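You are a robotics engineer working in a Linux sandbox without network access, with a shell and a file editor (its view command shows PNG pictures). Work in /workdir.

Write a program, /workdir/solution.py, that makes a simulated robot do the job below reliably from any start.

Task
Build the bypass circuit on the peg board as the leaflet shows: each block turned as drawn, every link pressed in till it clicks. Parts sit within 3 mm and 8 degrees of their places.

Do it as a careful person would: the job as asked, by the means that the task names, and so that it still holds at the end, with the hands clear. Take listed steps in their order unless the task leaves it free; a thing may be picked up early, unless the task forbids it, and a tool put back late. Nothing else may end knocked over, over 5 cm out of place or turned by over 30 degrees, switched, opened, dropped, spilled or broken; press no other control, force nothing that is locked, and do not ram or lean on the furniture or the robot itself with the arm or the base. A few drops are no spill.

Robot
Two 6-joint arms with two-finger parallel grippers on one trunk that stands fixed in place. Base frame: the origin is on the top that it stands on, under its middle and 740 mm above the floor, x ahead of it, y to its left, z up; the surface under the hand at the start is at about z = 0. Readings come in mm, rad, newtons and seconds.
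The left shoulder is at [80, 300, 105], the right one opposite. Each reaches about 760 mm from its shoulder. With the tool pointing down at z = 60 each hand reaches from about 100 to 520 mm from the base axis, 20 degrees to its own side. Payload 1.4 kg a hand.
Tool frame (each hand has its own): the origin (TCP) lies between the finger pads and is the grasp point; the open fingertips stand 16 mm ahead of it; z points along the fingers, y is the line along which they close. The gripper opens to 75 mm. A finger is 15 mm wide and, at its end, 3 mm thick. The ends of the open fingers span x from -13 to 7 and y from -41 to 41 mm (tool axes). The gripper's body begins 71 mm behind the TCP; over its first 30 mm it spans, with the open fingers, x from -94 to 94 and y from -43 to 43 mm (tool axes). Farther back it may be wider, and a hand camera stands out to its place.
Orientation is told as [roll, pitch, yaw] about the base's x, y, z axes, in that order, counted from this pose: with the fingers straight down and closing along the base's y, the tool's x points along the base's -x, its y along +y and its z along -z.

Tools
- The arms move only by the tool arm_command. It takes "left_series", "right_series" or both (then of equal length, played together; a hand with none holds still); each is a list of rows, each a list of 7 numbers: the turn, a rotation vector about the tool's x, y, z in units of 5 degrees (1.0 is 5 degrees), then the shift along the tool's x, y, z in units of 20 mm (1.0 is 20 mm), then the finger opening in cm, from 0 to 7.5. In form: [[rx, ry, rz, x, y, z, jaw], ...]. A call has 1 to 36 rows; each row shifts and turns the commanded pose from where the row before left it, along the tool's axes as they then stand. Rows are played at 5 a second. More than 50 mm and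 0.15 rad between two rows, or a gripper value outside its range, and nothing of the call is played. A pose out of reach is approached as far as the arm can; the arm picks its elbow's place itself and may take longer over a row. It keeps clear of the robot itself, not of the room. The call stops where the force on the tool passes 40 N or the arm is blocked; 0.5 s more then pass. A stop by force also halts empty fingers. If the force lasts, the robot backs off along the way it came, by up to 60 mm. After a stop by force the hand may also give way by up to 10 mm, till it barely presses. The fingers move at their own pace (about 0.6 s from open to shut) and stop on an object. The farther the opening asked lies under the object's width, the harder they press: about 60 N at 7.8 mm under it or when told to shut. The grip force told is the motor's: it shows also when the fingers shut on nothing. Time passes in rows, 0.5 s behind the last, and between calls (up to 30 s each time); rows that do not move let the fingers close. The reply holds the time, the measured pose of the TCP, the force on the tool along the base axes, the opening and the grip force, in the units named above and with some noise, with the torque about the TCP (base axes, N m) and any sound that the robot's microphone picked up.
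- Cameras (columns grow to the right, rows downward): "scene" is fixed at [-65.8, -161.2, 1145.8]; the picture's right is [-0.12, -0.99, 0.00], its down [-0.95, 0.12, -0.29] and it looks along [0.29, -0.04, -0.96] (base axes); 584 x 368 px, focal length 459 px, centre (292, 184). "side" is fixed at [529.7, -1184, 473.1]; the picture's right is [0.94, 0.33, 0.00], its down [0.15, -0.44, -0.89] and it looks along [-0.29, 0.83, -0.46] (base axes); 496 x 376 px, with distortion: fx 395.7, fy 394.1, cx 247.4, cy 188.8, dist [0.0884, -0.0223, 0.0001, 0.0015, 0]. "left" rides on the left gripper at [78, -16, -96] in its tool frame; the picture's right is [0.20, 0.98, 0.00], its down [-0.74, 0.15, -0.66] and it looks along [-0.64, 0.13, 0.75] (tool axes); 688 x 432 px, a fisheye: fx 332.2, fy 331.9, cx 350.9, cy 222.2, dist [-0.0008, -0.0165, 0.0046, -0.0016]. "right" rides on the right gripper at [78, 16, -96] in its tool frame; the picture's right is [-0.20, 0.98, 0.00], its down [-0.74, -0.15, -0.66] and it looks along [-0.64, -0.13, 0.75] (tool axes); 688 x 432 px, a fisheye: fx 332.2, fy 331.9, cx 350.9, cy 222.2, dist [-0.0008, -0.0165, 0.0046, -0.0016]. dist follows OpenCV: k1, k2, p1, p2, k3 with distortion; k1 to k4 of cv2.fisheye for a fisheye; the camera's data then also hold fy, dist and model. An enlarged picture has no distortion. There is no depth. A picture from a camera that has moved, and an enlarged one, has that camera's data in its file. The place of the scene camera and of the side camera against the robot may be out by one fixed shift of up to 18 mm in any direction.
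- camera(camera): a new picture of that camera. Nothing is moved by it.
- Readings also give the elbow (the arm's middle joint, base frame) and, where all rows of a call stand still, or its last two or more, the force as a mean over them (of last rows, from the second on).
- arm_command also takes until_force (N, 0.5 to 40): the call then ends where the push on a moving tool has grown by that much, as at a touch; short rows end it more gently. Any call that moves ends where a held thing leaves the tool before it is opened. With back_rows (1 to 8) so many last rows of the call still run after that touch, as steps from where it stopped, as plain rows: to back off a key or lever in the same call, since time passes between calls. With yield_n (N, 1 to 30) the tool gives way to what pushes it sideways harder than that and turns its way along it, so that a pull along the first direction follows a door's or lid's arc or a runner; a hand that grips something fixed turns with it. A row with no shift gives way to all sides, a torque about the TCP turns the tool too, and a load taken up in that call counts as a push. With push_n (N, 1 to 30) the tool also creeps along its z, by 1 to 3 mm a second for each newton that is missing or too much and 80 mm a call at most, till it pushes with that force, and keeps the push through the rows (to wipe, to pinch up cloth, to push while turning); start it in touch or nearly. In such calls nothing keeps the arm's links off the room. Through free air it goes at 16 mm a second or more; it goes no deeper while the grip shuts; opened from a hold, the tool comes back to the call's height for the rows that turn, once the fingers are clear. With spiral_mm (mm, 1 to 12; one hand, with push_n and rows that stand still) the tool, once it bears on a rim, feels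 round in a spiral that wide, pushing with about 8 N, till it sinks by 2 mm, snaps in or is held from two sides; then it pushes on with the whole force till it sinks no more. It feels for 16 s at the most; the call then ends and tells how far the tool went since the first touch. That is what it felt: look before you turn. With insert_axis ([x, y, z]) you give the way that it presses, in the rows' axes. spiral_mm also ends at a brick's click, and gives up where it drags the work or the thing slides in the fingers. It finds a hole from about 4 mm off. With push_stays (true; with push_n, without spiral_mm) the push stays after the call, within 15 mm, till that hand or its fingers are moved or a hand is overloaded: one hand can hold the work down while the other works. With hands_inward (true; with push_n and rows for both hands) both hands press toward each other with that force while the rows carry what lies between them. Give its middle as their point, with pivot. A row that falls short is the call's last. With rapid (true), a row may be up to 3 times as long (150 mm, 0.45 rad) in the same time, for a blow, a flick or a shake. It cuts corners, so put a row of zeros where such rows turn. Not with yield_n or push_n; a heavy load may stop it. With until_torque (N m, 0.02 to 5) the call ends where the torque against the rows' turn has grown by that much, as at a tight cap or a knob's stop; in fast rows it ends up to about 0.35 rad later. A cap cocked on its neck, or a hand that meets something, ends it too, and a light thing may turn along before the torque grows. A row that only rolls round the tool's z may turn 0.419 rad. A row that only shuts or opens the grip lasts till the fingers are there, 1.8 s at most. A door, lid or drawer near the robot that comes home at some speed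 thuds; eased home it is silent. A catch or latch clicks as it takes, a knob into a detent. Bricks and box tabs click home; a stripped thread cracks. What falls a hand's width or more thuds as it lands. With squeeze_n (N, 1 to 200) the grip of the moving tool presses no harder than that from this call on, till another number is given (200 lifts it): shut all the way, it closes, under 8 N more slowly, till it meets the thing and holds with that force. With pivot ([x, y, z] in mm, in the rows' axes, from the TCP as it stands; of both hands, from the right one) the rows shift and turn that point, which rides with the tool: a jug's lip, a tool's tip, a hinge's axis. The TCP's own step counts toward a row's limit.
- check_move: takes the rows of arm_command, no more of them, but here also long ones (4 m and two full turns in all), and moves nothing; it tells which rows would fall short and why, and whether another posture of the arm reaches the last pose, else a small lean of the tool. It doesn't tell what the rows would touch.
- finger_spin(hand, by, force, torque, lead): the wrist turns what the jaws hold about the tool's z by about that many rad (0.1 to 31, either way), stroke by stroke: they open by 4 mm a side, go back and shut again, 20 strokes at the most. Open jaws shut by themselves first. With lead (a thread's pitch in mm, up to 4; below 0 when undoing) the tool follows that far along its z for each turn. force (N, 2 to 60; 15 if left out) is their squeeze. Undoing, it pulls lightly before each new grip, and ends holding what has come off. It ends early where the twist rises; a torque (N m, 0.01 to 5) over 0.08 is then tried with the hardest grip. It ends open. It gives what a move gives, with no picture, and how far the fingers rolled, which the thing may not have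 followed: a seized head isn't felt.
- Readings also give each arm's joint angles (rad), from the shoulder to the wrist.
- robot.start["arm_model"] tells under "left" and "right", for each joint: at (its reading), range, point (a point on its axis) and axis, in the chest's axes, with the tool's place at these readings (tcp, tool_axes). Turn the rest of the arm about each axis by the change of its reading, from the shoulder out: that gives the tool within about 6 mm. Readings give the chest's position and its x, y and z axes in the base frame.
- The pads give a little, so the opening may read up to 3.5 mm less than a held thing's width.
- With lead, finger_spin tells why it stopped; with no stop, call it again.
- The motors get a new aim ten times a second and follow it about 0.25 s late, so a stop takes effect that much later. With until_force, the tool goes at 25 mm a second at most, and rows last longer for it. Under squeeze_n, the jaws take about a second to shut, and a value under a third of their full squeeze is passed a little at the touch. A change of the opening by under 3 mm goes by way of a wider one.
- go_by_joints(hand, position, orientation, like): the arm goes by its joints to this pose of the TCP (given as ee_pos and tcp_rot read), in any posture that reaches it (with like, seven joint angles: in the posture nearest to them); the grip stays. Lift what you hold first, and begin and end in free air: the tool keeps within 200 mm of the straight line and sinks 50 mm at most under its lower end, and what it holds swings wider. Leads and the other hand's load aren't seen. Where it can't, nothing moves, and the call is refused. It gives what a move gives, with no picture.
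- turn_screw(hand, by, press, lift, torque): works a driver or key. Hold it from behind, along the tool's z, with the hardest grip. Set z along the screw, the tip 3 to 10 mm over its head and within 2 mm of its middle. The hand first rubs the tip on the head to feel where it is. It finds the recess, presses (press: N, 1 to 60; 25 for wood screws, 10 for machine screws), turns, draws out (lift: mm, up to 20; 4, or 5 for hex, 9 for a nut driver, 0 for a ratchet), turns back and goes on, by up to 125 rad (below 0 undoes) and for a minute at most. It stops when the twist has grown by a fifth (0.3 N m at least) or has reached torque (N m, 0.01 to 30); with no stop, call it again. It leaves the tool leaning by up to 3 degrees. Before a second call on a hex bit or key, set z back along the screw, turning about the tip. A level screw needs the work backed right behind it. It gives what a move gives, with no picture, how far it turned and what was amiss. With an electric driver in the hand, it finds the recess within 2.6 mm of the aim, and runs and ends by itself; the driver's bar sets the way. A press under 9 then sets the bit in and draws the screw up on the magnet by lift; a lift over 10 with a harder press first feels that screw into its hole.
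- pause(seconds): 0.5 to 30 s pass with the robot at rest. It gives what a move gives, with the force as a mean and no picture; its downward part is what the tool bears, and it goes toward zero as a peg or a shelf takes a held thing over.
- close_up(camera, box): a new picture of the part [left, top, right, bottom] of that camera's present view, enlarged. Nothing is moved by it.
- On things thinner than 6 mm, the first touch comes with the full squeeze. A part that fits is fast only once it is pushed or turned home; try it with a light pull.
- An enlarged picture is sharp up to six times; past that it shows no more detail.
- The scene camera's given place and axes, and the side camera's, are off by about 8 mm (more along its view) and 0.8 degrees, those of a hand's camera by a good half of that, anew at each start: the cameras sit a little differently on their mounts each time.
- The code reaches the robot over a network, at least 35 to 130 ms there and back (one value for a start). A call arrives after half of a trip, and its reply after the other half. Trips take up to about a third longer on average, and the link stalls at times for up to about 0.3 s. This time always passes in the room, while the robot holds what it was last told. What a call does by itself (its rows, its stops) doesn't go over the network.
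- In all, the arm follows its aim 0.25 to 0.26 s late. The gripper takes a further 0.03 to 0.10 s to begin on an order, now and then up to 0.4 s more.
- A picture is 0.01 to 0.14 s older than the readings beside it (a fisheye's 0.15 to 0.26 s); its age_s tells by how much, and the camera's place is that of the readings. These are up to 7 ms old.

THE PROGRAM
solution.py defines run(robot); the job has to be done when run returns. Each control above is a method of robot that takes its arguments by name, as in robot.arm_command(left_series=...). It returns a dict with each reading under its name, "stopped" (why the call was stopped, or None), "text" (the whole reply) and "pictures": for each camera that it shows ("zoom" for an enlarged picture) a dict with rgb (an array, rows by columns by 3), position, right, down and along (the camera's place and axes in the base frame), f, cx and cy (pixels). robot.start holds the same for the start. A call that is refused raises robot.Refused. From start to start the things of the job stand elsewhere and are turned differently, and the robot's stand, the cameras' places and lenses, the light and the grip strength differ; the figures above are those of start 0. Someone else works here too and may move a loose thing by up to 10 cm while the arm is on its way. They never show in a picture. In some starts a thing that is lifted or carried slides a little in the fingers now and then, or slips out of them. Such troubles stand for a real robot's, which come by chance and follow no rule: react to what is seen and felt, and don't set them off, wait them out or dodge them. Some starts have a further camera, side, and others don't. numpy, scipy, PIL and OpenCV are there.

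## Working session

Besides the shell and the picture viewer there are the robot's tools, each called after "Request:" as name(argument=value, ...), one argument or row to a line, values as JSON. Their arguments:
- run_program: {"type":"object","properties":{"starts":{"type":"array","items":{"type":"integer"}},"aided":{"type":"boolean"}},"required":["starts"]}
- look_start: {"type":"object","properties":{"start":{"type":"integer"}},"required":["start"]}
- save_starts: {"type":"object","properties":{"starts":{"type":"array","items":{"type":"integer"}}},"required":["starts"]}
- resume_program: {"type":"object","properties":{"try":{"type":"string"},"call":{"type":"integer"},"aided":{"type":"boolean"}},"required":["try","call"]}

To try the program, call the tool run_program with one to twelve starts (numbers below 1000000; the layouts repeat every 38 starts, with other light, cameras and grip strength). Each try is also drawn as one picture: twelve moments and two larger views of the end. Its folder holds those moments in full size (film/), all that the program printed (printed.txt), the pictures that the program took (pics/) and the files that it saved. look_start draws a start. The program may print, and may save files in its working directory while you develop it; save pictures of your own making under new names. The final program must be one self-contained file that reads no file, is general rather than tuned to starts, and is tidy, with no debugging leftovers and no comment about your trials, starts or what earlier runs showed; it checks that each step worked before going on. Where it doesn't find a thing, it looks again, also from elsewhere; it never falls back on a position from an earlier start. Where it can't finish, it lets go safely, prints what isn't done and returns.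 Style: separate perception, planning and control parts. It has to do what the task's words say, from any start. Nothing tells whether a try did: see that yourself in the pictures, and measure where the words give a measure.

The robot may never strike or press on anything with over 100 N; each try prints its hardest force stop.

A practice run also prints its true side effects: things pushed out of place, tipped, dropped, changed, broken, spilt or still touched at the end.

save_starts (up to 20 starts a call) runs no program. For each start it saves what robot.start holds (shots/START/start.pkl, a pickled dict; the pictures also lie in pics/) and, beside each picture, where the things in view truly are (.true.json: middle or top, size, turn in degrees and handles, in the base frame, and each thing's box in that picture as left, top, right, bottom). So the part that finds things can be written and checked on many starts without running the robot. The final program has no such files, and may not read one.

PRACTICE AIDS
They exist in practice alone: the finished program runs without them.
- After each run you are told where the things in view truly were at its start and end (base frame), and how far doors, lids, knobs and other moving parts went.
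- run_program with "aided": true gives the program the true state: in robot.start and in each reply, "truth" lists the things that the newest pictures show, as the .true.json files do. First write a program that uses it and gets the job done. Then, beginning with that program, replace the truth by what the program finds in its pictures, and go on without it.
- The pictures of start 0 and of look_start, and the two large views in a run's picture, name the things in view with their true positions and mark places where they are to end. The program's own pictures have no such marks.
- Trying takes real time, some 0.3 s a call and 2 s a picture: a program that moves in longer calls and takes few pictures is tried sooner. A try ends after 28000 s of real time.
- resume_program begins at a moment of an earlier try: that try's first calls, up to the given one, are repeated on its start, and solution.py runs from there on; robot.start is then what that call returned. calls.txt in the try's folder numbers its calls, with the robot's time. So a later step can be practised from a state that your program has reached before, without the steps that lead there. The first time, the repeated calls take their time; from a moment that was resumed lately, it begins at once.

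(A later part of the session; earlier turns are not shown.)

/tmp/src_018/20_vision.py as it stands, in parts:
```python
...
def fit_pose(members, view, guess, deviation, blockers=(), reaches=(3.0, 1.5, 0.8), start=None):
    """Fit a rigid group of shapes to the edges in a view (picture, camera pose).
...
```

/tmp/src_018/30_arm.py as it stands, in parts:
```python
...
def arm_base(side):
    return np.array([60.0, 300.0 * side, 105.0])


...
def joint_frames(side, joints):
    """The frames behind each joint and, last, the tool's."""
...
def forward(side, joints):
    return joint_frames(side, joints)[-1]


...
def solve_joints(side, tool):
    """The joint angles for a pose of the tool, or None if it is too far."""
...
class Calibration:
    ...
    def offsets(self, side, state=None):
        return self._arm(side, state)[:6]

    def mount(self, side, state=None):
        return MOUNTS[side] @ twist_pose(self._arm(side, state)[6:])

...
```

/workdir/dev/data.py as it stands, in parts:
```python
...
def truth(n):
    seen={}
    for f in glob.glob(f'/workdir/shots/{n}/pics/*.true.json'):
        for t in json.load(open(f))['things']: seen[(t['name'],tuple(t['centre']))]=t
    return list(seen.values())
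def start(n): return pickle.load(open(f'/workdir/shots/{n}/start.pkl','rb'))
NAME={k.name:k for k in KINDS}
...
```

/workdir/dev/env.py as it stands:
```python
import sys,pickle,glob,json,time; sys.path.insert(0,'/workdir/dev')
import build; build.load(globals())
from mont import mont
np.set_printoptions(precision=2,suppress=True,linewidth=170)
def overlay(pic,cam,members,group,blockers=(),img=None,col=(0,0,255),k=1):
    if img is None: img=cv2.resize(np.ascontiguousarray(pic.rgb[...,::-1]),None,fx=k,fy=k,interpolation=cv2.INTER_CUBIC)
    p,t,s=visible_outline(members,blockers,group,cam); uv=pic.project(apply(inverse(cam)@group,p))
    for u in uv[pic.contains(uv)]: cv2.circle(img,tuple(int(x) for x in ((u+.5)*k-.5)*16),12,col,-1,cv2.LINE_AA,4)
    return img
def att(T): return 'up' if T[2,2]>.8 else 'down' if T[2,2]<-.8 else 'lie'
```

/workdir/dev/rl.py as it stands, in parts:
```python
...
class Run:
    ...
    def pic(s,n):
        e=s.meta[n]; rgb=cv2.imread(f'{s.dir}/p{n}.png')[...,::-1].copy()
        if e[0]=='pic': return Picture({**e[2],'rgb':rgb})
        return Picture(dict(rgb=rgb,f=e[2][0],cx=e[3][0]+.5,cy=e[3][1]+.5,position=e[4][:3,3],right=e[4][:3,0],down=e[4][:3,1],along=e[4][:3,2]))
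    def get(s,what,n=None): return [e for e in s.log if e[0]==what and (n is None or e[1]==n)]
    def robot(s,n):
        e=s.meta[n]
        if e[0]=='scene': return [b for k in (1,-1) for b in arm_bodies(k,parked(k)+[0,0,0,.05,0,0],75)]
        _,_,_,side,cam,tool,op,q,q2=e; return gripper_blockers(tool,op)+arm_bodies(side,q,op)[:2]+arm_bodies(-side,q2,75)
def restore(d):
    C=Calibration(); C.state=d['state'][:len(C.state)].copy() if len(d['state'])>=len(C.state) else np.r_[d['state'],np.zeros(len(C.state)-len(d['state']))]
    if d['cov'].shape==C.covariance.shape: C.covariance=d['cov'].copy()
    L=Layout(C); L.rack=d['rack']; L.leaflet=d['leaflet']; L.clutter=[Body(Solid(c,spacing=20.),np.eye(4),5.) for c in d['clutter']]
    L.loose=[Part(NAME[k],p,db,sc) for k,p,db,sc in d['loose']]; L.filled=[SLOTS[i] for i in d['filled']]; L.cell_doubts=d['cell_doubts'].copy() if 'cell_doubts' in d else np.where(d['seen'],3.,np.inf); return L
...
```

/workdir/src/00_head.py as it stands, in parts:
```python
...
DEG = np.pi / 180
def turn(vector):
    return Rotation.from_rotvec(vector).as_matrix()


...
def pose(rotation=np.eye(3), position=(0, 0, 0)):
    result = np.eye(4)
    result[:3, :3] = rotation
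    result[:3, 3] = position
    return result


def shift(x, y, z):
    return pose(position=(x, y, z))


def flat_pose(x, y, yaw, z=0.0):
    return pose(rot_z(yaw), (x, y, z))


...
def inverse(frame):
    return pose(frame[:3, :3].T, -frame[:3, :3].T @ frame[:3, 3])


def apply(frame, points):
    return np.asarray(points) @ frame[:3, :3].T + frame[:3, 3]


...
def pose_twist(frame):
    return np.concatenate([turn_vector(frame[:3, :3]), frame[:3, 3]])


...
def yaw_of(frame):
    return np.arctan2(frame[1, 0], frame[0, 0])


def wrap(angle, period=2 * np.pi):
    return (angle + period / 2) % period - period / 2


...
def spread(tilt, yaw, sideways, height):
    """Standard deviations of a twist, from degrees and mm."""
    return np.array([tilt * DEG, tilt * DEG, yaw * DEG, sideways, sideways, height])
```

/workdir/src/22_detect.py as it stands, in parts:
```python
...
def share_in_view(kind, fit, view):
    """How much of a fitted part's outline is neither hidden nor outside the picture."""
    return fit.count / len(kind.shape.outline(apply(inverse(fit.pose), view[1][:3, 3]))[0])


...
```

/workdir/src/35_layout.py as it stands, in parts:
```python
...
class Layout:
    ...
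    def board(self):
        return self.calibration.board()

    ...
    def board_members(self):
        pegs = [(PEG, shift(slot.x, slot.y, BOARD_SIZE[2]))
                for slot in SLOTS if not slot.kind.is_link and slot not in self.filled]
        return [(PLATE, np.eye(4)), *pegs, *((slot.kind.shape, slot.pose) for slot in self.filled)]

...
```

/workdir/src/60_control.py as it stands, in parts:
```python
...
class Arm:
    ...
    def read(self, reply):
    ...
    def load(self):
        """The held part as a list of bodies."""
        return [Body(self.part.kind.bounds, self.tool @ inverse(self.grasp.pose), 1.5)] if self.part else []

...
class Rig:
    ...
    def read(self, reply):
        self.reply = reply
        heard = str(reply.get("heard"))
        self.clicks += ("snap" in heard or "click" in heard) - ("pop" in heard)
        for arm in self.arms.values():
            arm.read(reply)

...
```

View /tmp/o.png

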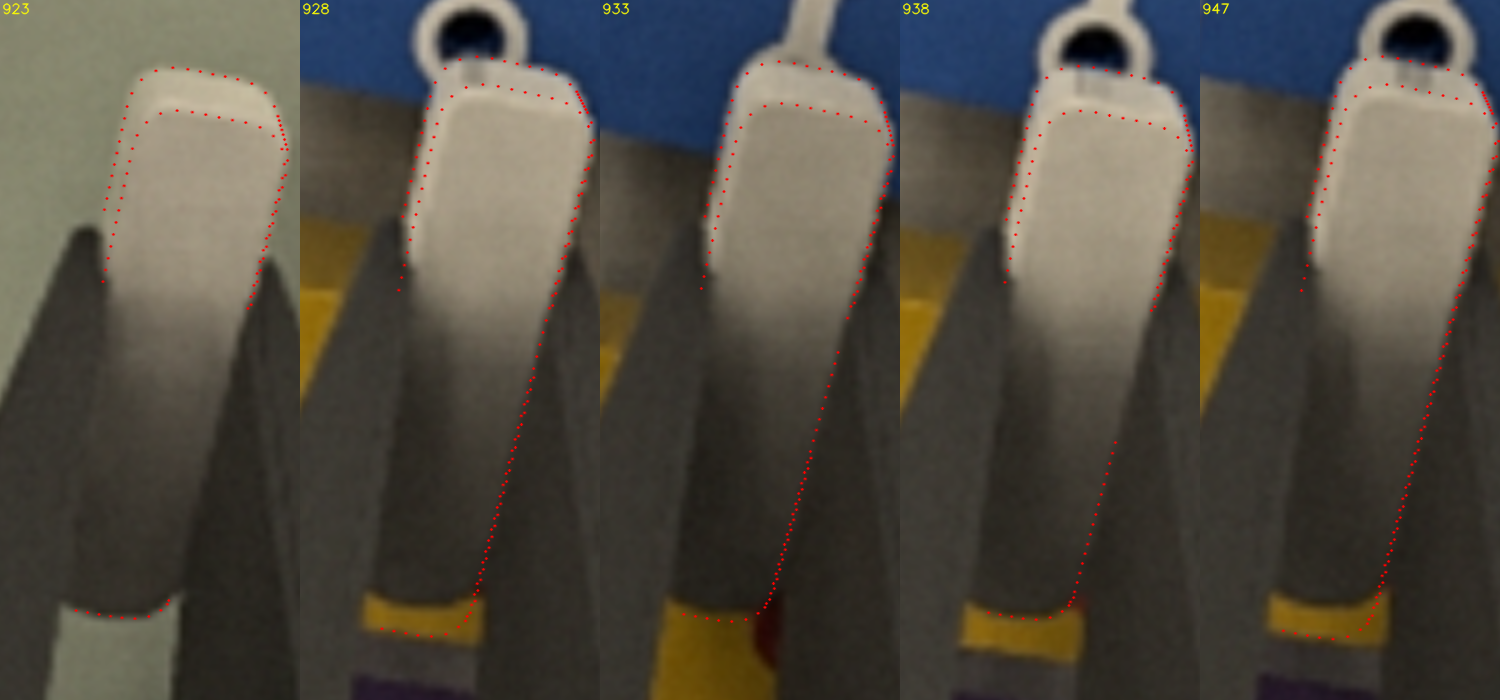

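```bash
cd /workdir/dev; export OMP_NUM_THREADS=1; cat errm2.py | cut -c1-250; cat sag.py | cut -c1-200 | head -30; grep -h SETUP ../runs/019*/out.txt; grep -n "parts p" ../runs/019_start9/out.txt | cut -c1-200 | sed -n '1p;14,50p'
```

```text
from rl import *
from scipy.optimize import least_squares
R=Run('018'); B=flat_pose(360,-250,0); D=[]
bs=R.get('board'); bs=[b for b in bs if b[1]<600 and b[1]!=45]+[b for b in bs if b[1]>=600][::40]
prev={}
for _,n,cam,Bf,sn in bs:
    e=R.meta[n]; side=e[3]; C=restore(sn).calibration
    # link joints: invert camera with this snapshot's state
    q=solve_joints(side,cam@inverse(C.mount(side)))-C.offsets(side); D.append((side,q,inverse(cam)@Bf,B,C.mount(side),1.))
TR={'inlet block':[(444,-54,144)],'outlet block':[(372,-65,90)],'tee block':[(133,59,136-180),(463,60,-157+180)],'coil block':[(252,-6,152)],'sensor block':[(147,-171,-151+180)],'elbow block':[(174,179,-17),(109,-58,129),(289,172,-143),(392,131,-122)
for b,e in zip(R.get('before'),R.get('parts')):
    n=e[1]
    if n>600 or R.meta[n][0]!='pic': continue
    side=R.meta[n][3]; C=restore(b[5]).calibration; cam=e[2]; q=solve_joints(side,cam@inverse(C.mount(side)))-C.offsets(side)
    for k,T in e[3][:1]:
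        for x,y,a in TR.get(k,[]):
            if np.hypot(x-T[0,3],y-T[1,3])<25: D.append((side,q,inverse(cam)@T,flat_pose(x,y,a*DEG),C.mount(side),.5))
print(len(D),sum(d[0]>0 for d in D))
def model(side,q,x,names):
    g=dict(zip(names,np.split(x,np.cumsum([SZ[k] for k in names])[:-1]))); dq=g.get('q',np.zeros(6))*DEG
    T=forward(side,q+dq)
    if 'tr' in g: T=T@twist_pose(np.r_[g['tr']*DEG,0,0,0])
    if 'tt' in g: T=T@shift(*g['tt'])
    if 'bt' in g: T=shift(*g['bt'])@T
    return T
SZ=dict(q=6,tr=3,tt=3,bt=3)
for side in (-1,1):
  for names in (['q'],['tr'],['q','tt'],['q','tr'],['q','bt'],['q','tr','tt']):
    S=[d for d in D if d[0]==side]; n=sum(SZ[k] for k in names)
    def res(x): return np.concatenate([pose_twist(inverse(Tt)@model(side,q,x,names)@M@seen)*[57/.3,57/.3,57/.3,1,1,1]*w for _,q,seen,Tt,M,w in S]+[x/10])
    r=least_squares(res,np.zeros(n)); E=r.fun[:-n].reshape(-1,6); print(side,names,'rms',np.sqrt((E**2).mean(0)),r.x)
from errm import *
for key,ds in D.items():
    h=key[1]
    rel=[np.eye(4)]
    for a,b in zip(ds[:-1],ds[1:]): rel.append(rel[-1]@inverse(a['tool'])@b['tg'])
    Q=np.array([lib0.ik(h,d['tool']) for d in ds]); print('ik-read',np.abs(Q-np.array([d['q'] for d in ds])).max(0)); TQ=np.array([torques(h,q) for q in Q])
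    def diff(x):
        return np.array([lib0.ik(h,ds[0]['tool']@twist_pose(x)@r) for r in rel])
    def res(x,show=False):
        C=diff(x); E=(C-Q)[1:]; Sg=np.sign(C[1:]-Q[:-1]); out=[]
        for j in range(6):
            A=np.stack([TQ[1:,j],Sg[:,j],Sg[:,j]*abs(TQ[1:,j])],1) if j in(1,2,3) else np.stack([Sg[:,j]],1); big=abs(C[1:,j]-C[:-1,j])>.03
            c=np.linalg.lstsq(A[big],E[big,j],rcond=None)[0]; out.append((E[:,j]-A@c)*big)
            if show: print(j,c/DEG,'rms',np.std(out[-1][big])/DEG,'raw',E[:,j].mean()/DEG,E[:,j].std()/DEG,'tau',TQ[:,j].mean().round(2))
        return np.concatenate(out)
    s=least_squares(res,np.zeros(6),x_scale=[.01]*3+[3]*3); print(key,s.x); res(s.x,True)
  54  126  SETUP [359.  59.   0.] [array([ 1.2,  0.6, -0.3,  2.1,  0.7, -3.7]), array([ 1.1,  0.3, -0.6, -0.8,  0.1, -2.5])] real 133
  51  106  SETUP [ 371.  -255.3   -0. ] [array([-0. ,  0.3, -0.1, -3.2, -1.4, -2.5]), array([-0.9, -0.3, -0.4, -2.1, -0.3, -0.2])] real 122
  57  119  SETUP [354.3 149.1  -0. ] [array([ 0.6, -0.6,  0.7,  0.7, -1.6,  0. ]), array([-0.4,  0.2,  0.5,  2.5, -0.9, -1.4])] real 131
  53  115  SETUP [ 343.5 -251.7   -0. ] [array([ 0.8,  0. ,  1.2,  3.3, -1.8, -1.5]), array([ 0.2, -0.2,  0.5,  3.6, -1. ,  0.2])] real 124
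24:  53  115   parts p18 16s coi(239,-6,8 up 151 s251) lon(452,-400,12 up 65 s228) sho(142,-514,12 up 40 s199) tee(119,61,9 up -44 s198) sen(132,-170,9 up 28 s197) sho(348,-711,13 up 62 s191) sho(293,
163: 402  638   parts p402 1s sho(200,-355,19 up 142 s134)
179: 442  698   parts p442 1s sho(197,-584,19 up 129 s190) lon(140,-616,14 up 97 s133) sho(144,-517,16 up 40 s130)
191: 468  734   parts p468 1s lon(141,-614,17 up 97 s230) sho(196,-584,19 up 129 s196)
211: 523  807   parts p523 1s sho(195,-581,23 up 129 s150)
229: 569  872   parts p569 1s sho(354,-713,15 up 63 s171) lon(313,-638,17 up 9 s128)
247: 619  942   parts p619 1s lon(312,-639,19 up 10 s191)
278: 696 1040   parts p696 2s
279: 699 1046   parts p699 2s
281: 703 1056   parts p703 1s lon(542,-649,18 up 134 s175)
283: 706 1059   parts p706 0s
288: 711 1064   parts p711 1s sho(570,-522,18 up 77 s164) lon(551,-663,11 up 135 s96)
290: 714 1067   parts p714 0s
295: 719 1072   parts p719 1s sho(570,-521,18 up 76 s127) lon(548,-659,13 up 135 s103)
297: 723 1077   parts p723 0s
302: 728 1081   parts p728 1s sho(570,-522,18 up 77 s172) lon(550,-662,12 up 135 s99)
304: 731 1085   parts p731 0s lon(539,-647,19 up 134 s173)
306: 734 1088   parts p734 0s
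311: 739 1092   parts p739 1s sho(571,-521,18 up 77 s166) lon(550,-661,13 up 135 s105)
313: 742 1096   parts p742 0s
318: 748 1102   parts p748 1s sho(571,-521,18 up 76 s163) lon(550,-660,13 up 135 s99)
320: 752 1106   parts p752 0s
325: 758 1111   parts p758 1s sho(571,-521,17 up 77 s160) lon(548,-659,13 up 135 s114)
327: 762 1115   parts p762 0s
332: 768 1121   parts p768 1s sho(571,-521,19 up 77 s165) lon(550,-660,13 up 135 s96)
334: 772 1125   parts p772 0s
339: 778 1130   parts p778 1s sho(571,-521,18 up 77 s168) lon(549,-659,13 up 135 s101)
341: 782 1134   parts p782 0s
346: 787 1139   parts p787 1s sho(571,-521,18 up 76 s137) lon(548,-658,13 up 135 s102)
348: 790 1143   parts p790 0s
353: 796 1148   parts p796 1s sho(571,-521,19 up 77 s166) lon(550,-661,13 up 135 s93)
355: 799 1152   parts p799 0s lon(538,-649,19 up 134 s193)
367: 829 1194   parts p829 1s sho(571,-519,17 up 76 s183)
374: 850 1224   parts p850 1s sho(494,-449,14 up 32 s177)
376: 853 1228   parts p853 1s sho(495,-448,13 up 32 s186)
```

```bash
cd /workdir/dev; export OMP_NUM_THREADS=1; grep -n "def torques" -A14 errm.py | cut -c1-200; python3 - <<'E'
from data import *
for t in truth(9)[:3]+truth(9)[-2:]: print(t)
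print({k:v for k,v in start(9).items() if k in('arm_model',)}['arm_model']['left'])
E
sed -n 1,12p ../runs/019_start9/printed.txt; ls ../runs/019_start9 | grep -v "^p[0-9]"
```

```text
5:def torques(h,q):
6-    F=lib0.frames(h,q); ax=[F[0][:3,2],F[1][:3,1],F[2][:3,1],F[3][:3,1],F[4][:3,0],F[5][:3,2]]
7-    ms=[(0,F[0][:3,3]),(1.0,apply(F[1],[0,0,132])),(1.0,apply(F[2],[120,0,50])),(.4,apply(F[3],[0,0,-60])),(.4,apply(F[4],[0,0,-20])),(.7,apply(F[5],[-5,0,-80]))]
8-    return np.array([sum(np.cross(p-F[j][:3,3],[0,0,-m*9.81e-3])@ax[j] for m,p in ms[j:]) for j in range(6)])
9-def model(h,d,x,prev,use):
10-    q=d['q']; tq=torques(h,q); dq=x[0:6]*use[0]+x[6:12]*tq*use[1]+x[12:18]*np.sign(q-prev)*use[2]+x[30:36]*np.tanh(tq/.02)*use[3]+x[36:42]*(q-[0,.5,1.3,1.4,0,0])*use[4]
11-    T=twist_pose(x[42:48]*use[5])@lib0.fk(h,q+dq)@inverse(lib0.fk(h,q))@d['told']@twist_pose(x[18:24])
12-    return pose_twist(inverse(twist_pose(x[24:30]))@T@d['seen'])
13-if __name__=='__main__':
14-  for key,ds in D.items():
15-    h=key[1]; print(key,len(ds),min(d['sup'] for d in ds)); print(' q range',np.ptp([d['q'] for d in ds],axis=0), 'told-mount',pose_twist(inverse(ds[0]['tool'])@ds[0]['told']),pose_twist(inverse(ds
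16-    B=(ds[0]['told']@ds[0]['seen'])[:3,3]
17-    for use in ([0,0,0,0,0,0],[1,0,0,0,0,0],[1,1,0,0,0,0],[1,1,1,0,0,0],[1,1,1,1,0,0],[1,1,1,1,1,0]):
18-        sig=np.r_[[.03]*6,[.02]*6,[.01]*6,[.02]*3,[5]*3,.001,.001,.1,100,100,.5,[.01]*6,[.02]*6,[.01]*3,[3]*3]; x0=np.zeros(48); x0[27:29]=B[:2]
19-        def res(x): return np.concatenate([model(h,d,x,ds[k-1]['q'],use)/[.003,.003,.003,.3,.3,.3] for k,d in enumerate(ds) if k and d['sup']>.55]+[(x-x0)/sig])
{'name': 'inlet block', 'centre': [444.0, -54.0, 9.0], 'size': [40.0, 40.0, 18.0], 'yaw': 144.0, 'tilt': 0, 'foot_top_z': [0.0, 18.0], 'box': [-1, 92, 43, 163]}
{'name': 'outlet block', 'centre': [372.0, -65.0, 9.0], 'size': [40.0, 40.0, 18.0], 'yaw': 90.0, 'tilt': 0, 'foot_top_z': [0.0, 18.0], 'box': [-2, 29, 38, 94]}
{'name': 'tee block', 'centre': [133.0, 59.0, 9.0], 'size': [40.0, 40.0, 18.0], 'yaw': 136.0, 'tilt': 0, 'foot_top_z': [0.0, 18.0]}
{'name': 'short link', 'centre': [162.0, -514.0, 9.0], 'size': [46.0, 12.0, 18.0], 'yaw': 41.0, 'tilt': 0, 'foot_top_z': [0.0, 18.0]}
{'name': 'short link', 'centre': [220.0, -356.0, 9.0], 'size': [46.0, 12.0, 18.0], 'yaw': 143.0, 'tilt': 0, 'foot_top_z': [0.0, 18.0]}
{'at': [0.00419, 0.42708, 0.0, 1.35106, 1.35577, 1.5612, 0.01361], 'range': [[-2.58309, 3.01942], [-1.53589, 2.05949], [0.0, 0.0], [0.03491, 3.05433], [-1.53589, 1.53589], [0.03491, 3.10669], [-2.05949, 2.05949]], 'point': [[60.0, 300.0, -40.9], [80.0, 299.9, 0.0], [80.0, 299.9, 0.0], [189.3, 299.4, 240.3], [441.4, 298.4, 248.6], [481.5, 298.3, 174.9], [442.3, 298.1, 139.3]], 'axis': [[0.0, 0.0, -1.0], [0.0041, 1.0, 0.0], [0.0, 0.0, 0.0], [0.0041, 1.0, 0.0], [0.0041, 1.0, 0.0], [1.0, -0.0041, 0.0077], [-0.0076, 0.0097, 0.9999]], 'slides': [False, False, False, False, False, False, False], 'tcp': [399.3, 296.4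, 8.0], 'tool_axes': [[-0.9999, -0.0096, -0.0075], [-0.0095, 0.9999, -0.0098], [0.0076, -0.0097, -0.9999]]}
Trouble: the long link at (36, 30) on the board didn't go in.
Trouble: the long link isn't where it was.
Trouble: the long link isn't where it was.
Trouble: the long link isn't where it was.
Trouble: the long link isn't where it was.
Trouble: the long link isn't where it was.
Trouble: the long link isn't where it was.
Trouble: the long link isn't where it was.
Trouble: the long link isn't where it was.
Trouble: the long link isn't where it was.
Trouble: the long link isn't where it was.
The circuit is built.
calls.txt
film
film.png
log.pkl
out.txt
pics
printed.txt
solution.py
```

```bash
cd /workdir/dev; export OMP_NUM_THREADS=1; cat > errm3.py <<'E'
from rl import *
import os
def gather(name,n0):
    R=Run(name); D=[]; TR=truth(n0); fin=[b for b in R.get('board')]
    st=restore(fin[-1][4]).calibration.state
    def jq(n,cam,sn):
        side=R.meta[n][3]; C=restore(sn).calibration; return side,solve_joints(side,cam@inverse(C.mount(side)))-C.offsets(side),C.mount(side)
    for _,n,cam,Bf,sn in fin[:10]+fin[10::3]:
        side,q,M=jq(n,cam,sn); L=restore(sn); f=fit_pose(L.board_members(),(R.pic(n),cam),Bf,spread(2,2,5,5),R.robot(n),(1.5,1,.8))
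        if f.support>.7 and f.count>500: D.append(dict(n=n,side=side,q=q,seen=inverse(cam)@f.pose,cov=f.covariance,M=M,T=None,what='board'))
    first=R.get('parts')[0]; off=np.median([min((np.array(t['centre'][:2])-T[:2,3] for t in TR if t['name']==k),key=np.linalg.norm) for k,T in first[3] if 'block' in k],0)
    for b,e in zip(R.get('before'),R.get('parts')):
        n=e[1]
        if R.meta[n][0]!='pic': continue
        cam=e[2]; side,q,M=jq(n,cam,b[5])
        for k,T in e[3]:
            for t in TR:
                if t['name']==k and t['tilt']==0 and T[2,2]>.9 and np.linalg.norm(np.array(t['centre'][:2])-off-T[:2,3])<14:
                    dy=wrap(t['yaw']*DEG-yaw_of(T),np.pi/2)
                    if abs(dy)>5*DEG: continue
                    f=fit_pose([(NAME[k].shape,np.eye(4))],(R.pic(n),cam),T,spread(3,5,10,20),R.robot(n),(1.5,1,.8))
                    if f.support>.75 and share_in_view(NAME[k],f,(0,cam))>.7: D.append(dict(n=n,side=side,q=q,seen=inverse(cam)@f.pose,cov=f.covariance,M=M,T=flat_pose(*t['centre'][:2],yaw_of(T)+dy,t['foot_top_z'][0]),what=k))
    return dict(D=D,off=off,state=st)
if __name__=='__main__':
    out={n:gather(f'019_start{n}',n) for n in (9,2,3,17)}
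    pickle.dump(out,open('/tmp/errm3.pkl','wb'))
    for n,o in out.items(): print(n,o['off'],o['state'][:3],collections.Counter((d['side'],d['what'][:3]) for d in o['D']))
E
python3 errm3.py
cat > errm4.py <<'E'
from rl import *
from scipy.optimize import least_squares
O=pickle.load(open('/tmp/errm3.pkl','rb'))
def torques(side,q):
    F=joint_frames(side,q); ax=[F[0][:3,2],F[1][:3,1],F[2][:3,1],F[3][:3,1],F[4][:3,0],F[5][:3,2]]
    ms=[(0,F[0][:3,3]),(1.0,apply(F[1],[0,0,132])),(1.0,apply(F[2],[120,0,50])),(.4,apply(F[3],[0,0,-60])),(.4,apply(F[4],[0,0,-20])),(.7,apply(F[5],[-5,0,-80]))]
    return np.array([sum(np.cross(p-F[j][:3,3],[0,0,-m*9.81e-3])@ax[j] for m,p in ms[j:]) for j in range(6)])
SIG=dict(q=[2]*12,b=[30,30,2],xy=[20,20,1],z=[10],tilt=[1,1],k=[.5]*4,k2=[.3]*8,arm=[3]*6,len=[3]*4)
def run(n,names,show=False):
    o=O[n]; D=o['D']; sz=[len(SIG[k]) for k in names]; sig=np.concatenate([SIG[k] for k in names])
    for d in D: d['tq']=torques(d['side'],d['q']); d['W']=np.linalg.cholesky(np.linalg.inv(d['cov']+np.diag(spread(.2,.3,.7,.6 if d['what']!='short link' else 1.5)**2))).T
    def errs(x):
        g={k:np.zeros(len(v)) for k,v in SIG.items()}; g.update(zip(names,np.split(x,np.cumsum(sz)[:-1]))); out=[]
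        base=pose(turn(np.r_[g['tilt'],g['xy'][2]]*DEG),[*(g['xy'][:2]+o['off']),g['z'][0]]); B=flat_pose(*(o['state'][:2]+o['off']+g['b'][:2]),g['b'][2]*DEG)
        for d in D:
            i=int(d['side']<0); dq=(g['q'][6*i:6*i+6]+np.r_[0,g['k']+g['k2'][4*i:4*i+4],0]*d['tq'])*DEG
            out.append(pose_twist(inverse(B if d['T'] is None else d['T'])@base@shift(*g['arm'][3*i:3*i+3])@forward(d['side'],d['q']+dq)@d['M']@d['seen']))
        return np.array(out),g
    def res(x): return np.concatenate([d['W']@e for d,e in zip(D,errs(x)[0])]+[x/sig])
    r=least_squares(res,np.zeros(len(sig)),loss='soft_l1',f_scale=2,max_nfev=15); E,g=errs(r.x); b=np.array([d['T'] is None for d in D])
    print(n,names[3:],'cost %.0f'%r.cost,'board',np.sqrt((E[b]**2).mean(0))[3:],'parts',np.sqrt((E[~b]**2).mean(0))[3:],{k:g[k] for k in names[(0 if show else 2):]})
    if show:
        for d,e in zip(D,E):
            if d['T'] is not None: print(d['n'],d['side'],d['what'][:3],d['T'][:2,3],e[3:])
if __name__=='__main__':
  for n in O:
    for extra in ([],['z'],['k'],['z','k'],['z','k','tilt'],['z','k','arm']): run(n,['q','b','xy']+extra)
E
time python3 errm4.py
```

```text
9 [13.08 -0.64] [ 344.01 -251.72   -0.01] Counter({(-1, 'boa'): 20, (-1, 'sho'): 19, (-1, 'elb'): 6, (1, 'boa'): 4, (-1, 'tee'): 2, (-1, 'out'): 2, (-1, 'inl'): 1, (-1, 'coi'): 1, (-1, 'sen'): 1})
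2 [-17.57   2.88] [ 371.15 -256.32   -0.02] Counter({(-1, 'boa'): 22, (-1, 'elb'): 6, (1, 'boa'): 4, (-1, 'sen'): 3, (-1, 'sho'): 3, (-1, 'coi'): 2, (-1, 'tee'): 2, (-1, 'inl'): 1, (-1, 'out'): 1, (1, 'sho'): 1})
3 [3.34 0.34] [354.31 146.98  -0.  ] Counter({(1, 'boa'): 23, (1, 'elb'): 10, (1, 'sho'): 5, (-1, 'boa'): 4, (1, 'out'): 3, (1, 'sen'): 3, (1, 'tee'): 2, (1, 'inl'): 1, (1, 'coi'): 1, (-1, 'sho'): 1})
17 [  7.57 -10.93] [357.99  57.59   0.02] Counter({(1, 'boa'): 15, (1, 'elb'): 12, (-1, 'boa'): 6, (1, 'sen'): 5, (1, 'tee'): 3, (1, 'coi'): 3, (-1, 'sho'): 3, (1, 'sho'): 3, (1, 'inl'): 1, (1, 'out'): 1})
9 [] cost 435 board [0.65 0.83 0.68] parts [2.27 2.26 5.09] {'xy': array([-1.15, -0.07,  0.86])}
9 ['z'] cost 423 board [0.75 0.77 0.84] parts [2.1  1.67 5.22] {'xy': array([-0.37,  0.2 ,  0.69]), 'z': array([-7.3])}
9 ['k'] cost 288 board [0.45 0.51 0.57] parts [1.39 0.67 4.3 ] {'xy': array([1.3 , 0.14, 0.51]), 'k': array([ 0.06, -0.08,  0.98,  1.05])}
9 ['z', 'k'] cost 286 board [0.38 0.49 0.58] parts [1.39 0.63 4.32] {'xy': array([1.57, 0.2 , 0.46]), 'z': array([-2.77]), 'k': array([ 0.07, -0.11,  0.94,  1.02])}
9 ['z', 'k', 'tilt'] cost 171 board [0.48 0.53 0.36] parts [1.41 0.8  2.25] {'xy': array([2.98, 0.43, 0.2 ]), 'z': array([-0.33]), 'k': array([ 0.05, -0.11,  0.88,  1.11]), 'tilt': array([ 0.66, -0.49])}
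9 ['z', 'k', 'arm'] cost 286 board [0.37 0.49 0.55] parts [1.39 0.63 4.32] {'xy': array([ 1.02, -0.88,  0.51]), 'z': array([-2.53]), 'k': array([ 0.07, -0.1 ,  0.93,  1.09]), 'arm': array([-0.26, -1.05,  0.09,  0.28,  1.03, -0.32])}
2 [] cost 168 board [0.88 0.69 0.63] parts [1.62 1.37 2.03] {'xy': array([ 1.83, -5.54,  1.06])}
2 ['z'] cost 168 board [0.89 0.69 0.63] parts [1.59 1.34 2.04] {'xy': array([ 1.9 , -5.51,  1.05]), 'z': array([-0.62])}
2 ['k'] cost 110 board [0.6  0.54 0.5 ] parts [1.37 0.95 1.58] {'xy': array([ 3.27, -4.39,  1.05]), 'k': array([0.08, 0.11, 0.31, 0.51])}
2 ['z', 'k'] cost 109 board [0.6  0.54 0.51] parts [1.35 0.91 1.58] {'xy': array([ 3.38, -4.31,  1.04]), 'z': array([-1.22]), 'k': array([0.08, 0.09, 0.32, 0.52])}
2 ['z', 'k', 'tilt'] cost 72 board [0.6  0.5  0.31] parts [1.33 0.83 1.05] {'xy': array([ 5.06, -3.68,  0.77]), 'z': array([-1.61]), 'k': array([0.05, 0.16, 0.25, 0.73]), 'tilt': array([ 0.19, -0.76])}
2 ['z', 'k', 'arm'] cost 109 board [0.61 0.55 0.48] parts [1.35 0.93 1.58] {'xy': array([ 3.11, -4.55,  0.91]), 'z': array([-2.04]), 'k': array([0.08, 0.09, 0.33, 0.53]), 'arm': array([-0.88, -0.5 , -1.04,  0.95,  0.4 ,  0.85])}
3 [] cost 154 board [0.67 0.71 0.79] parts [0.95 1.11 1.77] {'xy': array([5.22, 0.36, 0.35])}
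3 ['z'] cost 150 board [0.68 0.76 0.74] parts [0.89 1.14 1.71] {'xy': array([5.32, 0.21, 0.34]), 'z': array([3.3])}
3 ['k'] cost 122 board [0.45 0.52 0.64] parts [0.76 0.71 1.68] {'xy': array([5.22, 0.51, 0.28]), 'k': array([ 0.05, -0.07,  0.71,  0.35])}
3 ['z', 'k'] cost 122 board [0.46 0.53 0.64] parts [0.75 0.71 1.67] {'xy': array([5.25, 0.47, 0.29]), 'z': array([0.76]), 'k': array([ 0.05, -0.05,  0.68,  0.35])}
3 ['z', 'k', 'tilt'] cost 83 board [0.53 0.5  0.45] parts [0.71 0.61 0.74] {'xy': array([6.82, 0.55, 0.49]), 'z': array([-0.27]), 'k': array([0.04, 0.09, 0.59, 0.8 ]), 'tilt': array([ 0.1 , -0.97])}
3 ['z', 'k', 'arm'] cost 121 board [0.47 0.51 0.64] parts [0.75 0.71 1.67] {'xy': array([5.18, 0.28, 0.26]), 'z': array([0.12]), 'k': array([ 0.05, -0.04,  0.67,  0.37]), 'arm': array([-0.15,  0.25,  0.93,  0.27, -0.24, -0.92])}
17 [] cost 369 board [0.75 0.92 1.6 ] parts [2.24 1.72 2.73] {'xy': array([-4.66,  9.04, -1.08])}
17 ['z'] cost 368 board [0.77 0.9  1.63] parts [2.25 1.67 2.74] {'xy': array([-4.54,  9.03, -1.06]), 'z': array([-1.54])}
17 ['k'] cost 336 board [0.5  0.6  1.68] parts [2.46 1.44 2.31] {'xy': array([-4.21,  9.23, -1.14]), 'k': array([ 0.07,  0.09,  0.57, -0.01])}
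17 ['z', 'k'] cost 335 board [0.46 0.61 1.67] parts [2.45 1.47 2.29] {'xy': array([-4.41,  9.27, -1.18]), 'z': array([1.46]), 'k': array([ 0.06,  0.13,  0.58, -0.01])}
17 ['z', 'k', 'tilt'] cost 196 board [0.46 0.58 0.49] parts [2.48 1.23 0.9 ] {'xy': array([-4.08, 10.18, -1.15]), 'z': array([-2.53]), 'k': array([0.07, 0.1 , 0.56, 0.64]), 'tilt': array([ 0.28, -1.08])}
17 ['z', 'k', 'arm'] cost 332 board [0.43 0.59 1.69] parts [2.18 1.4  2.3 ] {'xy': array([-4.81, 10.43, -1.05]), 'z': array([0.88]), 'k': array([ 0.07,  0.14,  0.59, -0.06]), 'arm': array([ 1.16, -1.24,  0.49, -1.28,  1.48, -0.41])}
real	0m40.911s
user	0m40.672s
sys	0m0.076s
```

```bash
cd /workdir/dev; export OMP_NUM_THREADS=1
python3 - <<'E'
import re
s=open('errm4.py').read()
s=s.replace("len=[3]*4)","len=[3]*4,tilt2=[1]*4,bend=[.3],k0=[.5]*4,sg=[.5]*4)")
s=s.replace("@base@shift(*g['arm'][3*i:3*i+3])@forward","@base@shift(*g['arm'][3*i:3*i+3])@shift(*arm_base(d['side']))@pose(turn((np.r_[g['tilt2'][2*i:2*i+2],0]+g['bend'][0]*d['tq'][1]*np.array([-np.sin(d['q'][0]),np.cos(d['q'][0]),0]))*DEG))@shift(*-arm_base(d['side']))@forward")
s=s.replace("*d['tq'])*DEG","*d['tq']+np.r_[0,g['sg'],0]*np.tanh(d['tq']/.03))*DEG")
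s=s.replace("for extra in ([],['z'],['k'],['z','k'],['z','k','tilt'],['z','k','arm'])","for extra in (['z','k','tilt'],['k','tilt2'],['k','tilt','k2'],['k','tilt','sg'],['z','tilt'])")
open('errm4.py','w').write(s)
E
python3 errm4.py | sed 's/array//g; s/  */ /g'; python3 -c "
from errm4 import *
run(9,['q','b','xy','z','k','tilt'],True)" | sed 's/array//g; s/  */ /g' | cut -c1-420
```

```text
9 ['z', 'k', 'tilt'] cost 171 board [0.48 0.53 0.36] parts [1.41 0.8 2.25] {'xy': ([2.98, 0.43, 0.2 ]), 'z': ([-0.33]), 'k': ([ 0.05, -0.11, 0.88, 1.11]), 'tilt': ([ 0.66, -0.49])}
9 ['k', 'tilt2'] cost 171 board [0.51 0.52 0.36] parts [1.4 0.87 2.27] {'xy': ([ 1.97, -0.86, 0.22]), 'k': ([ 0.04, -0.09, 0.94, 1.22]), 'tilt2': ([-0.04, -0.77, 0.66, -0.5 ])}
9 ['k', 'tilt', 'k2'] cost 183 board [0.57 0.65 0.36] parts [1.5 0.81 2.34] {'xy': ([ 0.41, -0.22, 0.66]), 'k': ([0.01, 0.12, 0.71, 0.48]), 'tilt': ([ 0.65, -0.44]), 'k2': ([-0.04, 0.25, 0.39, -0.16, 0.04, -0.19, 0.08, 0.55])}
9 ['k', 'tilt', 'sg'] cost 170 board [0.5 0.52 0.36] parts [1.38 0.79 2.23] {'xy': ([2.98, 0.52, 0.2 ]), 'k': ([ 0.05, -0.11, 0.84, 0.9 ]), 'tilt': ([ 0.66, -0.5 ]), 'sg': ([-0.06, 0.18, 0.04, 0.03])}
9 ['z', 'tilt'] cost 273 board [0.86 0.77 0.6 ] parts [1.94 1.7 2.39] {'xy': ([2.55, 0.81, 0.22]), 'z': ([-5.06]), 'tilt': ([ 0.77, -0.82])}
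2 ['z', 'k', 'tilt'] cost 72 board [0.6 0.5 0.31] parts [1.33 0.83 1.05] {'xy': ([ 5.06, -3.68, 0.77]), 'z': ([-1.61]), 'k': ([0.05, 0.16, 0.25, 0.73]), 'tilt': ([ 0.19, -0.76])}
2 ['k', 'tilt2'] cost 73 board [0.58 0.52 0.31] parts [1.34 0.82 1.05] {'xy': ([ 3.88, -4.12, 0.72]), 'k': ([0.05, 0.18, 0.24, 0.69]), 'tilt2': ([ 0.64, -0.71, 0.18, -0.73])}
2 ['k', 'tilt', 'k2'] cost 74 board [0.64 0.49 0.33] parts [1.33 0.9 1.04] {'xy': ([ 5.27, -3.91, 0.72]), 'k': ([0.06, 0.13, 0.15, 0.51]), 'tilt': ([ 0.21, -0.77]), 'k2': ([ 0.04, -0.03, 0.27, -0.01, -0.01, 0.08, 0.07, 0.18])}
2 ['k', 'tilt', 'sg'] cost 72 board [0.58 0.48 0.31] parts [1.4 0.86 1.04] {'xy': ([ 5.01, -3.68, 0.77]), 'k': ([0.05, 0.19, 0.2 , 0.29]), 'tilt': ([ 0.2 , -0.76]), 'sg': ([-0.01, -0.08, 0.02, 0.08])}
2 ['z', 'tilt'] cost 109 board [0.91 0.72 0.45] parts [1.29 1.02 1.41] {'xy': ([ 3.86, -4.82, 0.89]), 'z': ([-3.48]), 'tilt': ([-0.01, -0.76])}
3 ['z', 'k', 'tilt'] cost 83 board [0.53 0.5 0.45] parts [0.71 0.61 0.74] {'xy': ([6.82, 0.55, 0.49]), 'z': ([-0.27]), 'k': ([0.04, 0.09, 0.59, 0.8 ]), 'tilt': ([ 0.1 , -0.97])}
3 ['k', 'tilt2'] cost 82 board [0.51 0.48 0.42] parts [0.73 0.6 0.72] {'xy': ([4.67, 0.55, 0.44]), 'k': ([0.04, 0.06, 0.65, 0.8 ]), 'tilt2': ([ 0.07, -1.03, 0.13, -0.14])}
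3 ['k', 'tilt', 'k2'] cost 235 board [0.93 1.03 0.6 ] parts [1.77 2.1 1.36] {'xy': ([ 0.2 , 0.25, -0.21]), 'k': ([0.02, 0.14, 0.39, 0.23]), 'tilt': ([ 0.04, -0.44]), 'k2': ([ 0. , -0.05, 0.15, 0.24, 0.01, 0.18, 0.21, -0.04])}
3 ['k', 'tilt', 'sg'] cost 79 board [0.47 0.43 0.44] parts [0.72 0.72 0.7 ] {'xy': ([6.87, 0.52, 0.49]), 'k': ([0.05, 0.1 , 0.37, 0.45]), 'tilt': ([ 0.11, -0.99]), 'sg': ([0.02, 0.06, 0.08, 0.07])}
3 ['z', 'tilt'] cost 118 board [0.71 0.8 0.62] parts [0.86 1.02 0.92] {'xy': ([6.83, 0.35, 0.52]), 'z': ([1.8]), 'tilt': ([ 0.05, -0.92])}
17 ['z', 'k', 'tilt'] cost 196 board [0.46 0.58 0.49] parts [2.48 1.23 0.9 ] {'xy': ([-4.08, 10.18, -1.15]), 'z': ([-2.53]), 'k': ([0.07, 0.1 , 0.56, 0.64]), 'tilt': ([ 0.28, -1.08])}
17 ['k', 'tilt2'] cost 193 board [0.45 0.55 0.51] parts [2.49 1.21 0.98] {'xy': ([-6.17, 9.76, -1.14]), 'k': ([0.06, 0.16, 0.53, 0.68]), 'tilt2': ([ 0.25, -1.19, 0.45, -0.81])}
17 ['k', 'tilt', 'k2'] cost 196 board [0.42 0.57 0.52] parts [2.39 1.24 0.92] {'xy': ([-4.16, 10.1 , -1.17]), 'k': ([0.04, 0.05, 0.5 , 0.57]), 'tilt': ([ 0.26, -1.11]), 'k2': ([ 0.02, 0.13, 0.13, 0.16, 0. , -0.11, 0.04, 0.02])}
17 ['k', 'tilt', 'sg'] cost 189 board [0.4 0.49 0.47] parts [2.33 1.23 0.87] {'xy': ([-4.46, 10.31, -1.26]), 'k': ([0.06, 0.13, 0.14, 0.12]), 'tilt': ([ 0.26, -1.09]), 'sg': ([ 0.06, -0.06, 0.18, 0.08])}
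17 ['z', 'tilt'] cost 233 board [0.8 0.89 0.59] parts [2.27 1.39 1.24] {'xy': ([-4.42, 10.07, -1.08]), 'z': ([-4.3]), 'tilt': ([ 0.24, -1.13])}
9 ['z', 'k', 'tilt'] cost 171 board [0.48 0.53 0.36] parts [1.41 0.8 2.25] {'q': ([ 0.8 , -1.19, 3.21, 1.59, -2.06, -0.58, 0.55, 0.09, 0.46, 4.23, -1.32, 0.4 ]), 'b': ([2.01, 1.9 , 0.12]), 'xy': ([2.98, 0.43, 0.2 ]), 'z': ([-0.33]), 'k': ([ 0.05, -0.11, 0.88, 1.11]), 'tilt': ([ 0.66, -0.49])}
57 -1 tee [133. 59.] [-1.81 0.29 0.24]
85 -1 out [372. -65.] [-1.65 0.21 -0.76]
85 -1 inl [444. -54.] [-2.17 1.04 -0.89]
111 -1 out [372. -65.] [-0.3 -0.02 -0.87]
139 -1 tee [463. 60.] [-0.16 -0.66 -0.23]
139 -1 elb [392. 131.] [-0.03 0.47 -0.01]
169 -1 coi [252. -6.] [-0.94 -0.51 -0.7 ]
197 -1 sen [ 147. -171.] [ 1.09 -0.21 -1.16]
197 -1 elb [109. -58.] [ 1.03 -0.19 -0.56]
227 -1 elb [109. -58.] [ 0.41 -0.82 -0.84]
256 -1 elb [174. 179.] [-0.12 0.21 0.69]
285 -1 elb [289. 172.] [ 1.13 -0.62 0.19]
313 -1 elb [392. 131.] [ 0.1 1.02 -0.08]
372 -1 sho [ 220. -356.] [-0.45 1.36 0.98]
372 -1 sho [ 311. -400.] [-3.1 -0.29 4.64]
402 -1 sho [ 220. -356.] [5.02 1.69 8.14]
442 -1 sho [ 215. -581.] [ 0.29 -0.37 2.07]
442 -1 sho [ 162. -514.] [-0.84 -0.81 -0.36]
468 -1 sho [ 215. -581.] [0.14 0.61 1.26]
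523 -1 sho [ 215. -581.] [3. 0.94 6.89]
569 -1 sho [ 370. -708.] [ 1.14 -1.73 -3.01]
711 -1 sho [ 585. -514.] [-0.26 -0.45 -0.59]
719 -1 sho [ 585. -514.] [ 0.14 -0.52 -0.62]
728 -1 sho [ 585. -514.] [-0.22 -0.81 -0.6 ]
739 -1 sho [ 585. -514.] [ 0.13 -0.91 -0.72]
748 -1 sho [ 585. -514.] [ 0.39 -0.89 0.22]
758 -1 sho [ 585. -514.] [ 0.52 -0.68 -0.9 ]
768 -1 sho [ 585. -514.] [ 0.43 -0.84 0.33]
778 -1 sho [ 585. -514.] [ 0.44 -0.94 -0.78]
787 -1 sho [ 585. -514.] [ 0.56 -0.69 -0.42]
796 -1 sho [ 585. -514.] [ 0.48 -0.8 0.77]
829 -1 sho [ 585. -514.] [ 0.6 -0.71 -1.2 ]
```

```bash
cd /workdir; grep -E "RECOVER|SEAT|SETDOWN|HANDOVER|LETGO|!|pushed|NOPATH|SURVEY|FURTHER|sits" runs/019_start17/out.txt | sed 's/ on the board//; s/array//g; s/  */ /g; s/stopped in row/row/' | cut -c1-150
```

```text
 67 162 SEAT inlet block at (0, 90) real 164
 75 170 pushed True [-0.1 -1.2 -0.3] [-1.6, 1.6, 1.3]
 94 196 ! row 11 (left hand): the held thing left the tool None [[0.6, 0.2, -0.6]]
 94 196 RECOVER the tee block slipped in the left hand [(0.0, ([269.2, 469.4, 56.8])), (74.9, ([-102. , -492.8, 156.3]))]
 113 216 ! row 1 (left hand): the held thing left the tool None [[0.3, 0.2, 0.1]]
 113 216 RECOVER the tee block slipped in the left hand [(0.0, ([220.3, 497.9, 52.8])), (74.9, ([-102. , -492.8, 156.3]))]
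 133 243 SEAT tee block at (0, 30) real 261
 140 250 pushed True [ 0.6 -0.8 -0.3] [0.9, -2.3, 7.7]
 165 287 SEAT tee block at (0, -90) real 312
 175 297 pushed True [-0.6 -0.2 -1.1] [0.2, 0.6, 2.2]
 195 329 SETDOWN [390. 330. 0.] up
 216 358 SEAT outlet block at (0, -30) real 388
 225 368 pushed False [-2.1 3.3 6.3] [-0.9, 2.0, 0.9]
 235 378 pushed True [ 0.3 -0.3 -0.2] [-1.8, 2.2, -0.5]
 253 403 ! row 12 (left hand): the held thing left the tool None [[-0.1, 0.9, -0.3]]
 253 403 RECOVER the long link slipped in the left hand [(0.0, ([216.7, 191.8, 66.3])), (74.9, ([-102.2, -492.7, 156.4]))]
 275 450 HANDOVER [330. 0. 140.]
 299 506 SETDOWN [210. 10. 0.] up
 305 512 ! row 2 (left hand): touch 10.0 [[-0.4, 1.6, 0.8]]
 320 534 SEAT elbow block at (72, 30) real 600
 331 544 pushed True [-0.2 -1. -1.3] [3.0, -1.8, 11.0]
 349 568 ! row 10 (left hand): the held thing left the tool None [[2.0, 0.6, 0.2]]
 349 568 RECOVER the sensor block slipped in the left hand [(0.0, ([387.8, 311.3, 66.9])), (28.1, ([-107.6, -488.4, 154.6]))]
 369 596 SEAT sensor block at (-72, -30) real 677
 377 604 pushed True [-0.3 -0.7 -1.2] [-0.4, -0.9, 2.8]
 395 629 ! row 8 (left hand): the held thing left the tool None [[-0.3, 0.4, -1.1]]
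 395 629 RECOVER the elbow block slipped in the left hand [(0.0, ([447.9, 177.4, 65.7])), (28.1, ([-107.3, -488.2, 154.4]))]
 415 659 SEAT coil block at (72, -30) real 746
 425 668 pushed False [-0.7 1. 5.7] [-1.8, 1.4, -0.3]
 434 678 pushed False [-0.6 1.5 5. ] [-1.6, 2.9, -1.0]
 444 689 pushed False [-3.3 2.7 5.2] [-0.3, -0.4, 4.9]
 445 690 RECOVER the coil block at (72, -30) didn't go in [(39.3, ([430.8, 27.7, 71.7])), (28.1, ([-107.2, -487.5, 154. ]))]
 450 694 SEAT coil block at (72, -30) real 794
 461 706 pushed True [ 1.1 -0.5 -0.5] [-2.3, 0.6, -0.7]
 469 714 sits None sensor block at (-72, -30)
 493 758 SEAT elbow block at (-72, 30) real 882
 503 768 pushed True [-0.5 0.7 0.9] [-0.7, 0.2, 3.2]
 520 792 ! row 5 (left hand): the held thing left the tool None [[0.2, 0.1, 0.7]]
 520 792 RECOVER the elbow block slipped in the left hand [(0.0, ([535.9, 410.1, 50.8])), (28.1, ([-106.8, -486.4, 153.9]))]
 539 815 SETDOWN [430. 230. 0.] up
 560 840 SEAT elbow block at (-72, -90) real 997
 570 850 pushed False [-2.5 0.3 5.4] [-1.7, 2.1, -0.6]
 580 860 pushed True [-1.2 -0.7 -1.6] [-1.5, 2.0, 0.1]
 594 899 RECOVER the elbow block isn't where it was [(74.6, ([-111.6, 490.4, 153.8])), (74.9, ([149.6, 241.7, 47.8]))]
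 600 904 FURTHER 716
 603 910 FURTHER 683
 611 940 FURTHER 663
 614 945 SURVEY
 633 990 RECOVER the elbow block isn't where it was [(74.6, ([-110.6, 492.5, 154.8])), (74.9, ([148.3, 242.1, 46.2]))]
 639 996 FURTHER 463
 642 1001 FURTHER 449
 649 1031 FURTHER 431
 652 1037 FURTHER 423
 656 1046 FURTHER 403
 659 1055 FURTHER 398
 662 1061 FURTHER 393
 665 1067 FURTHER 388
 668 1075 FURTHER 383
 676 1107 FURTHER 363
 679 1117 FURTHER 358
 683 1124 FURTHER 345
 696 1162 RECOVER the elbow block isn't where it was [(74.6, ([-108.1, 492.4, 154.9])), (74.9, ([143.5, 242.3, 45.9]))]
 702 1168 FURTHER 361
 723 1215 SETDOWN [210. 230. 0.] up
 746 1248 SEAT elbow block at (72, -90) real 1489
 756 1258 pushed False [-1.9 1.4 4.8] [-2.4, 1.6, 0.0]
 766 1268 pushed True [-0.4 0.3 -2.2] [1.1, -1.6, 9.8]
 774 1276 sits None elbow block at (72, 30)
 794 1320 SEAT long link at (-36, -90) real 1591
 805 1331 ! row 9 (right hand): touch snap 14.0 [[-0.6, -1.8, -0.1]]
 805 1331 pushed True [ 1.3 0.3 -2.6] [-0.6, -1.8, -0.1]
 827 1376 SEAT short link at (-72, 0) real 1668
 838 1387 ! row 9 (left hand): touch snap 14.0 [[0.4, -0.6, 2.8]]
 838 1387 pushed True [-0.8 -0.1 -0.1] [0.4, -0.6, 2.8]
 856 1411 SEAT short link at (0, 60) real 1721
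 867 1422 pushed False [1.1 1.4 9.9] [-2.9, -0.2, 3.0]
 890 1447 pushed False [-1. 5.6 11.8] [0.1, -3.5, 12.7]
 901 1458 ! row 7 (left hand): touch snap 14.0 [[-1.3, -0.5, 2.2]]
 901 1458 pushed True [0.1 3.4 5.7] [-1.3, -0.5, 2.2]
 927 1508 SEAT long link at (36, -90) real 1862
 935 1517 pushed False [-1.6 0.4 11. ] [-1.9, -2.0, -0.5]
 947 1528 pushed False [-0.6 0.8 10.3] [-1.6, -1.4, 0.0]
 957 1538 pushed False [ 1. 0.6 11.2] [-2.3, -1.3, -0.5]
 958 1540 RECOVER the long link at (36, -90) didn't go in [(74.9, ([-104. , 485.2, 154. ])), (10.6, ([394.6, -29.6, 85.5]))]
 963 1544 SEAT long link at (36, -90) real 1921
 974 1554 pushed False [-0.6 0. 10.8] [-0.9, 0.0, 3.6]
 989 1568 ! row 2 (right hand): touch 10.0 [[-1.9, -1.5, -0.4]]
 989 1568 RECOVER the right hand met something on its way [(74.9, ([-103.8, 485.3, 154. ])), (10.6, ([392.7, -31.3, 61.7]))]
 997 1575 RECOVER the right arm fell short [(74.9, ([-103.8, 485.3, 154. ])), (10.6, ([392.2, -32.2, 85.9]))]
1004 1581 RECOVER the right arm fell short [(74.9, ([-103.8, 485.3, 154. ])), (10.6, ([390. , -33.8, 92. ]))]
1006 1583 LETGO
1007 1586 ! row 13 (right hand): touch 10.0 [[-1.8, -1.9, 0.2]]
1040 1662 SEAT long link at (36, 30) real 2083
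1048 1671 ! row 10 (left hand): touch snap 14.0 [[-2.0, 1.2, 0.6]]
1048 1671 pushed True [ 0.1 -0.4 0.4] [-2.0, 1.2, 0.6]
1066 1698 SEAT long link at (-36, 30) real 2126
1075 1707 ! snap 14.0 [[0.3, -0.9, 9.1]]
1075 1707 pushed True [-0.2 0.2 -0.8] [0.3, -0.9, 9.1]
1098 1749 SEAT short link at (-72, -60) real 2170
1108 1758 pushed False [1.5 0.6 8.1] [-1.2, -2.0, 1.1]
1118 1768 ! row 9 (right hand): touch snap 14.0 [[-0.2, 0.8, 0.0]]
1118 1768 pushed True [-0.9 -1.6 1.2] [-0.2, 0.8, 0.0]
1135 1789 HANDOVER [330. 0. 140.]
1151 1822 NOPATH 20.0 [ 1.2 -0.3 2.7 -0.7 -0.9 -1. ] [-2.3 0.1 1.6 1.4 0. 0. ]
1158 1846 SETDOWN [210. -10. 0.] up
1181 1873 HANDOVER [260. 0. 140.]
1204 1922 SETDOWN [210. -10. 0.] up
1227 1949 HANDOVER [330. 0. 140.]
```

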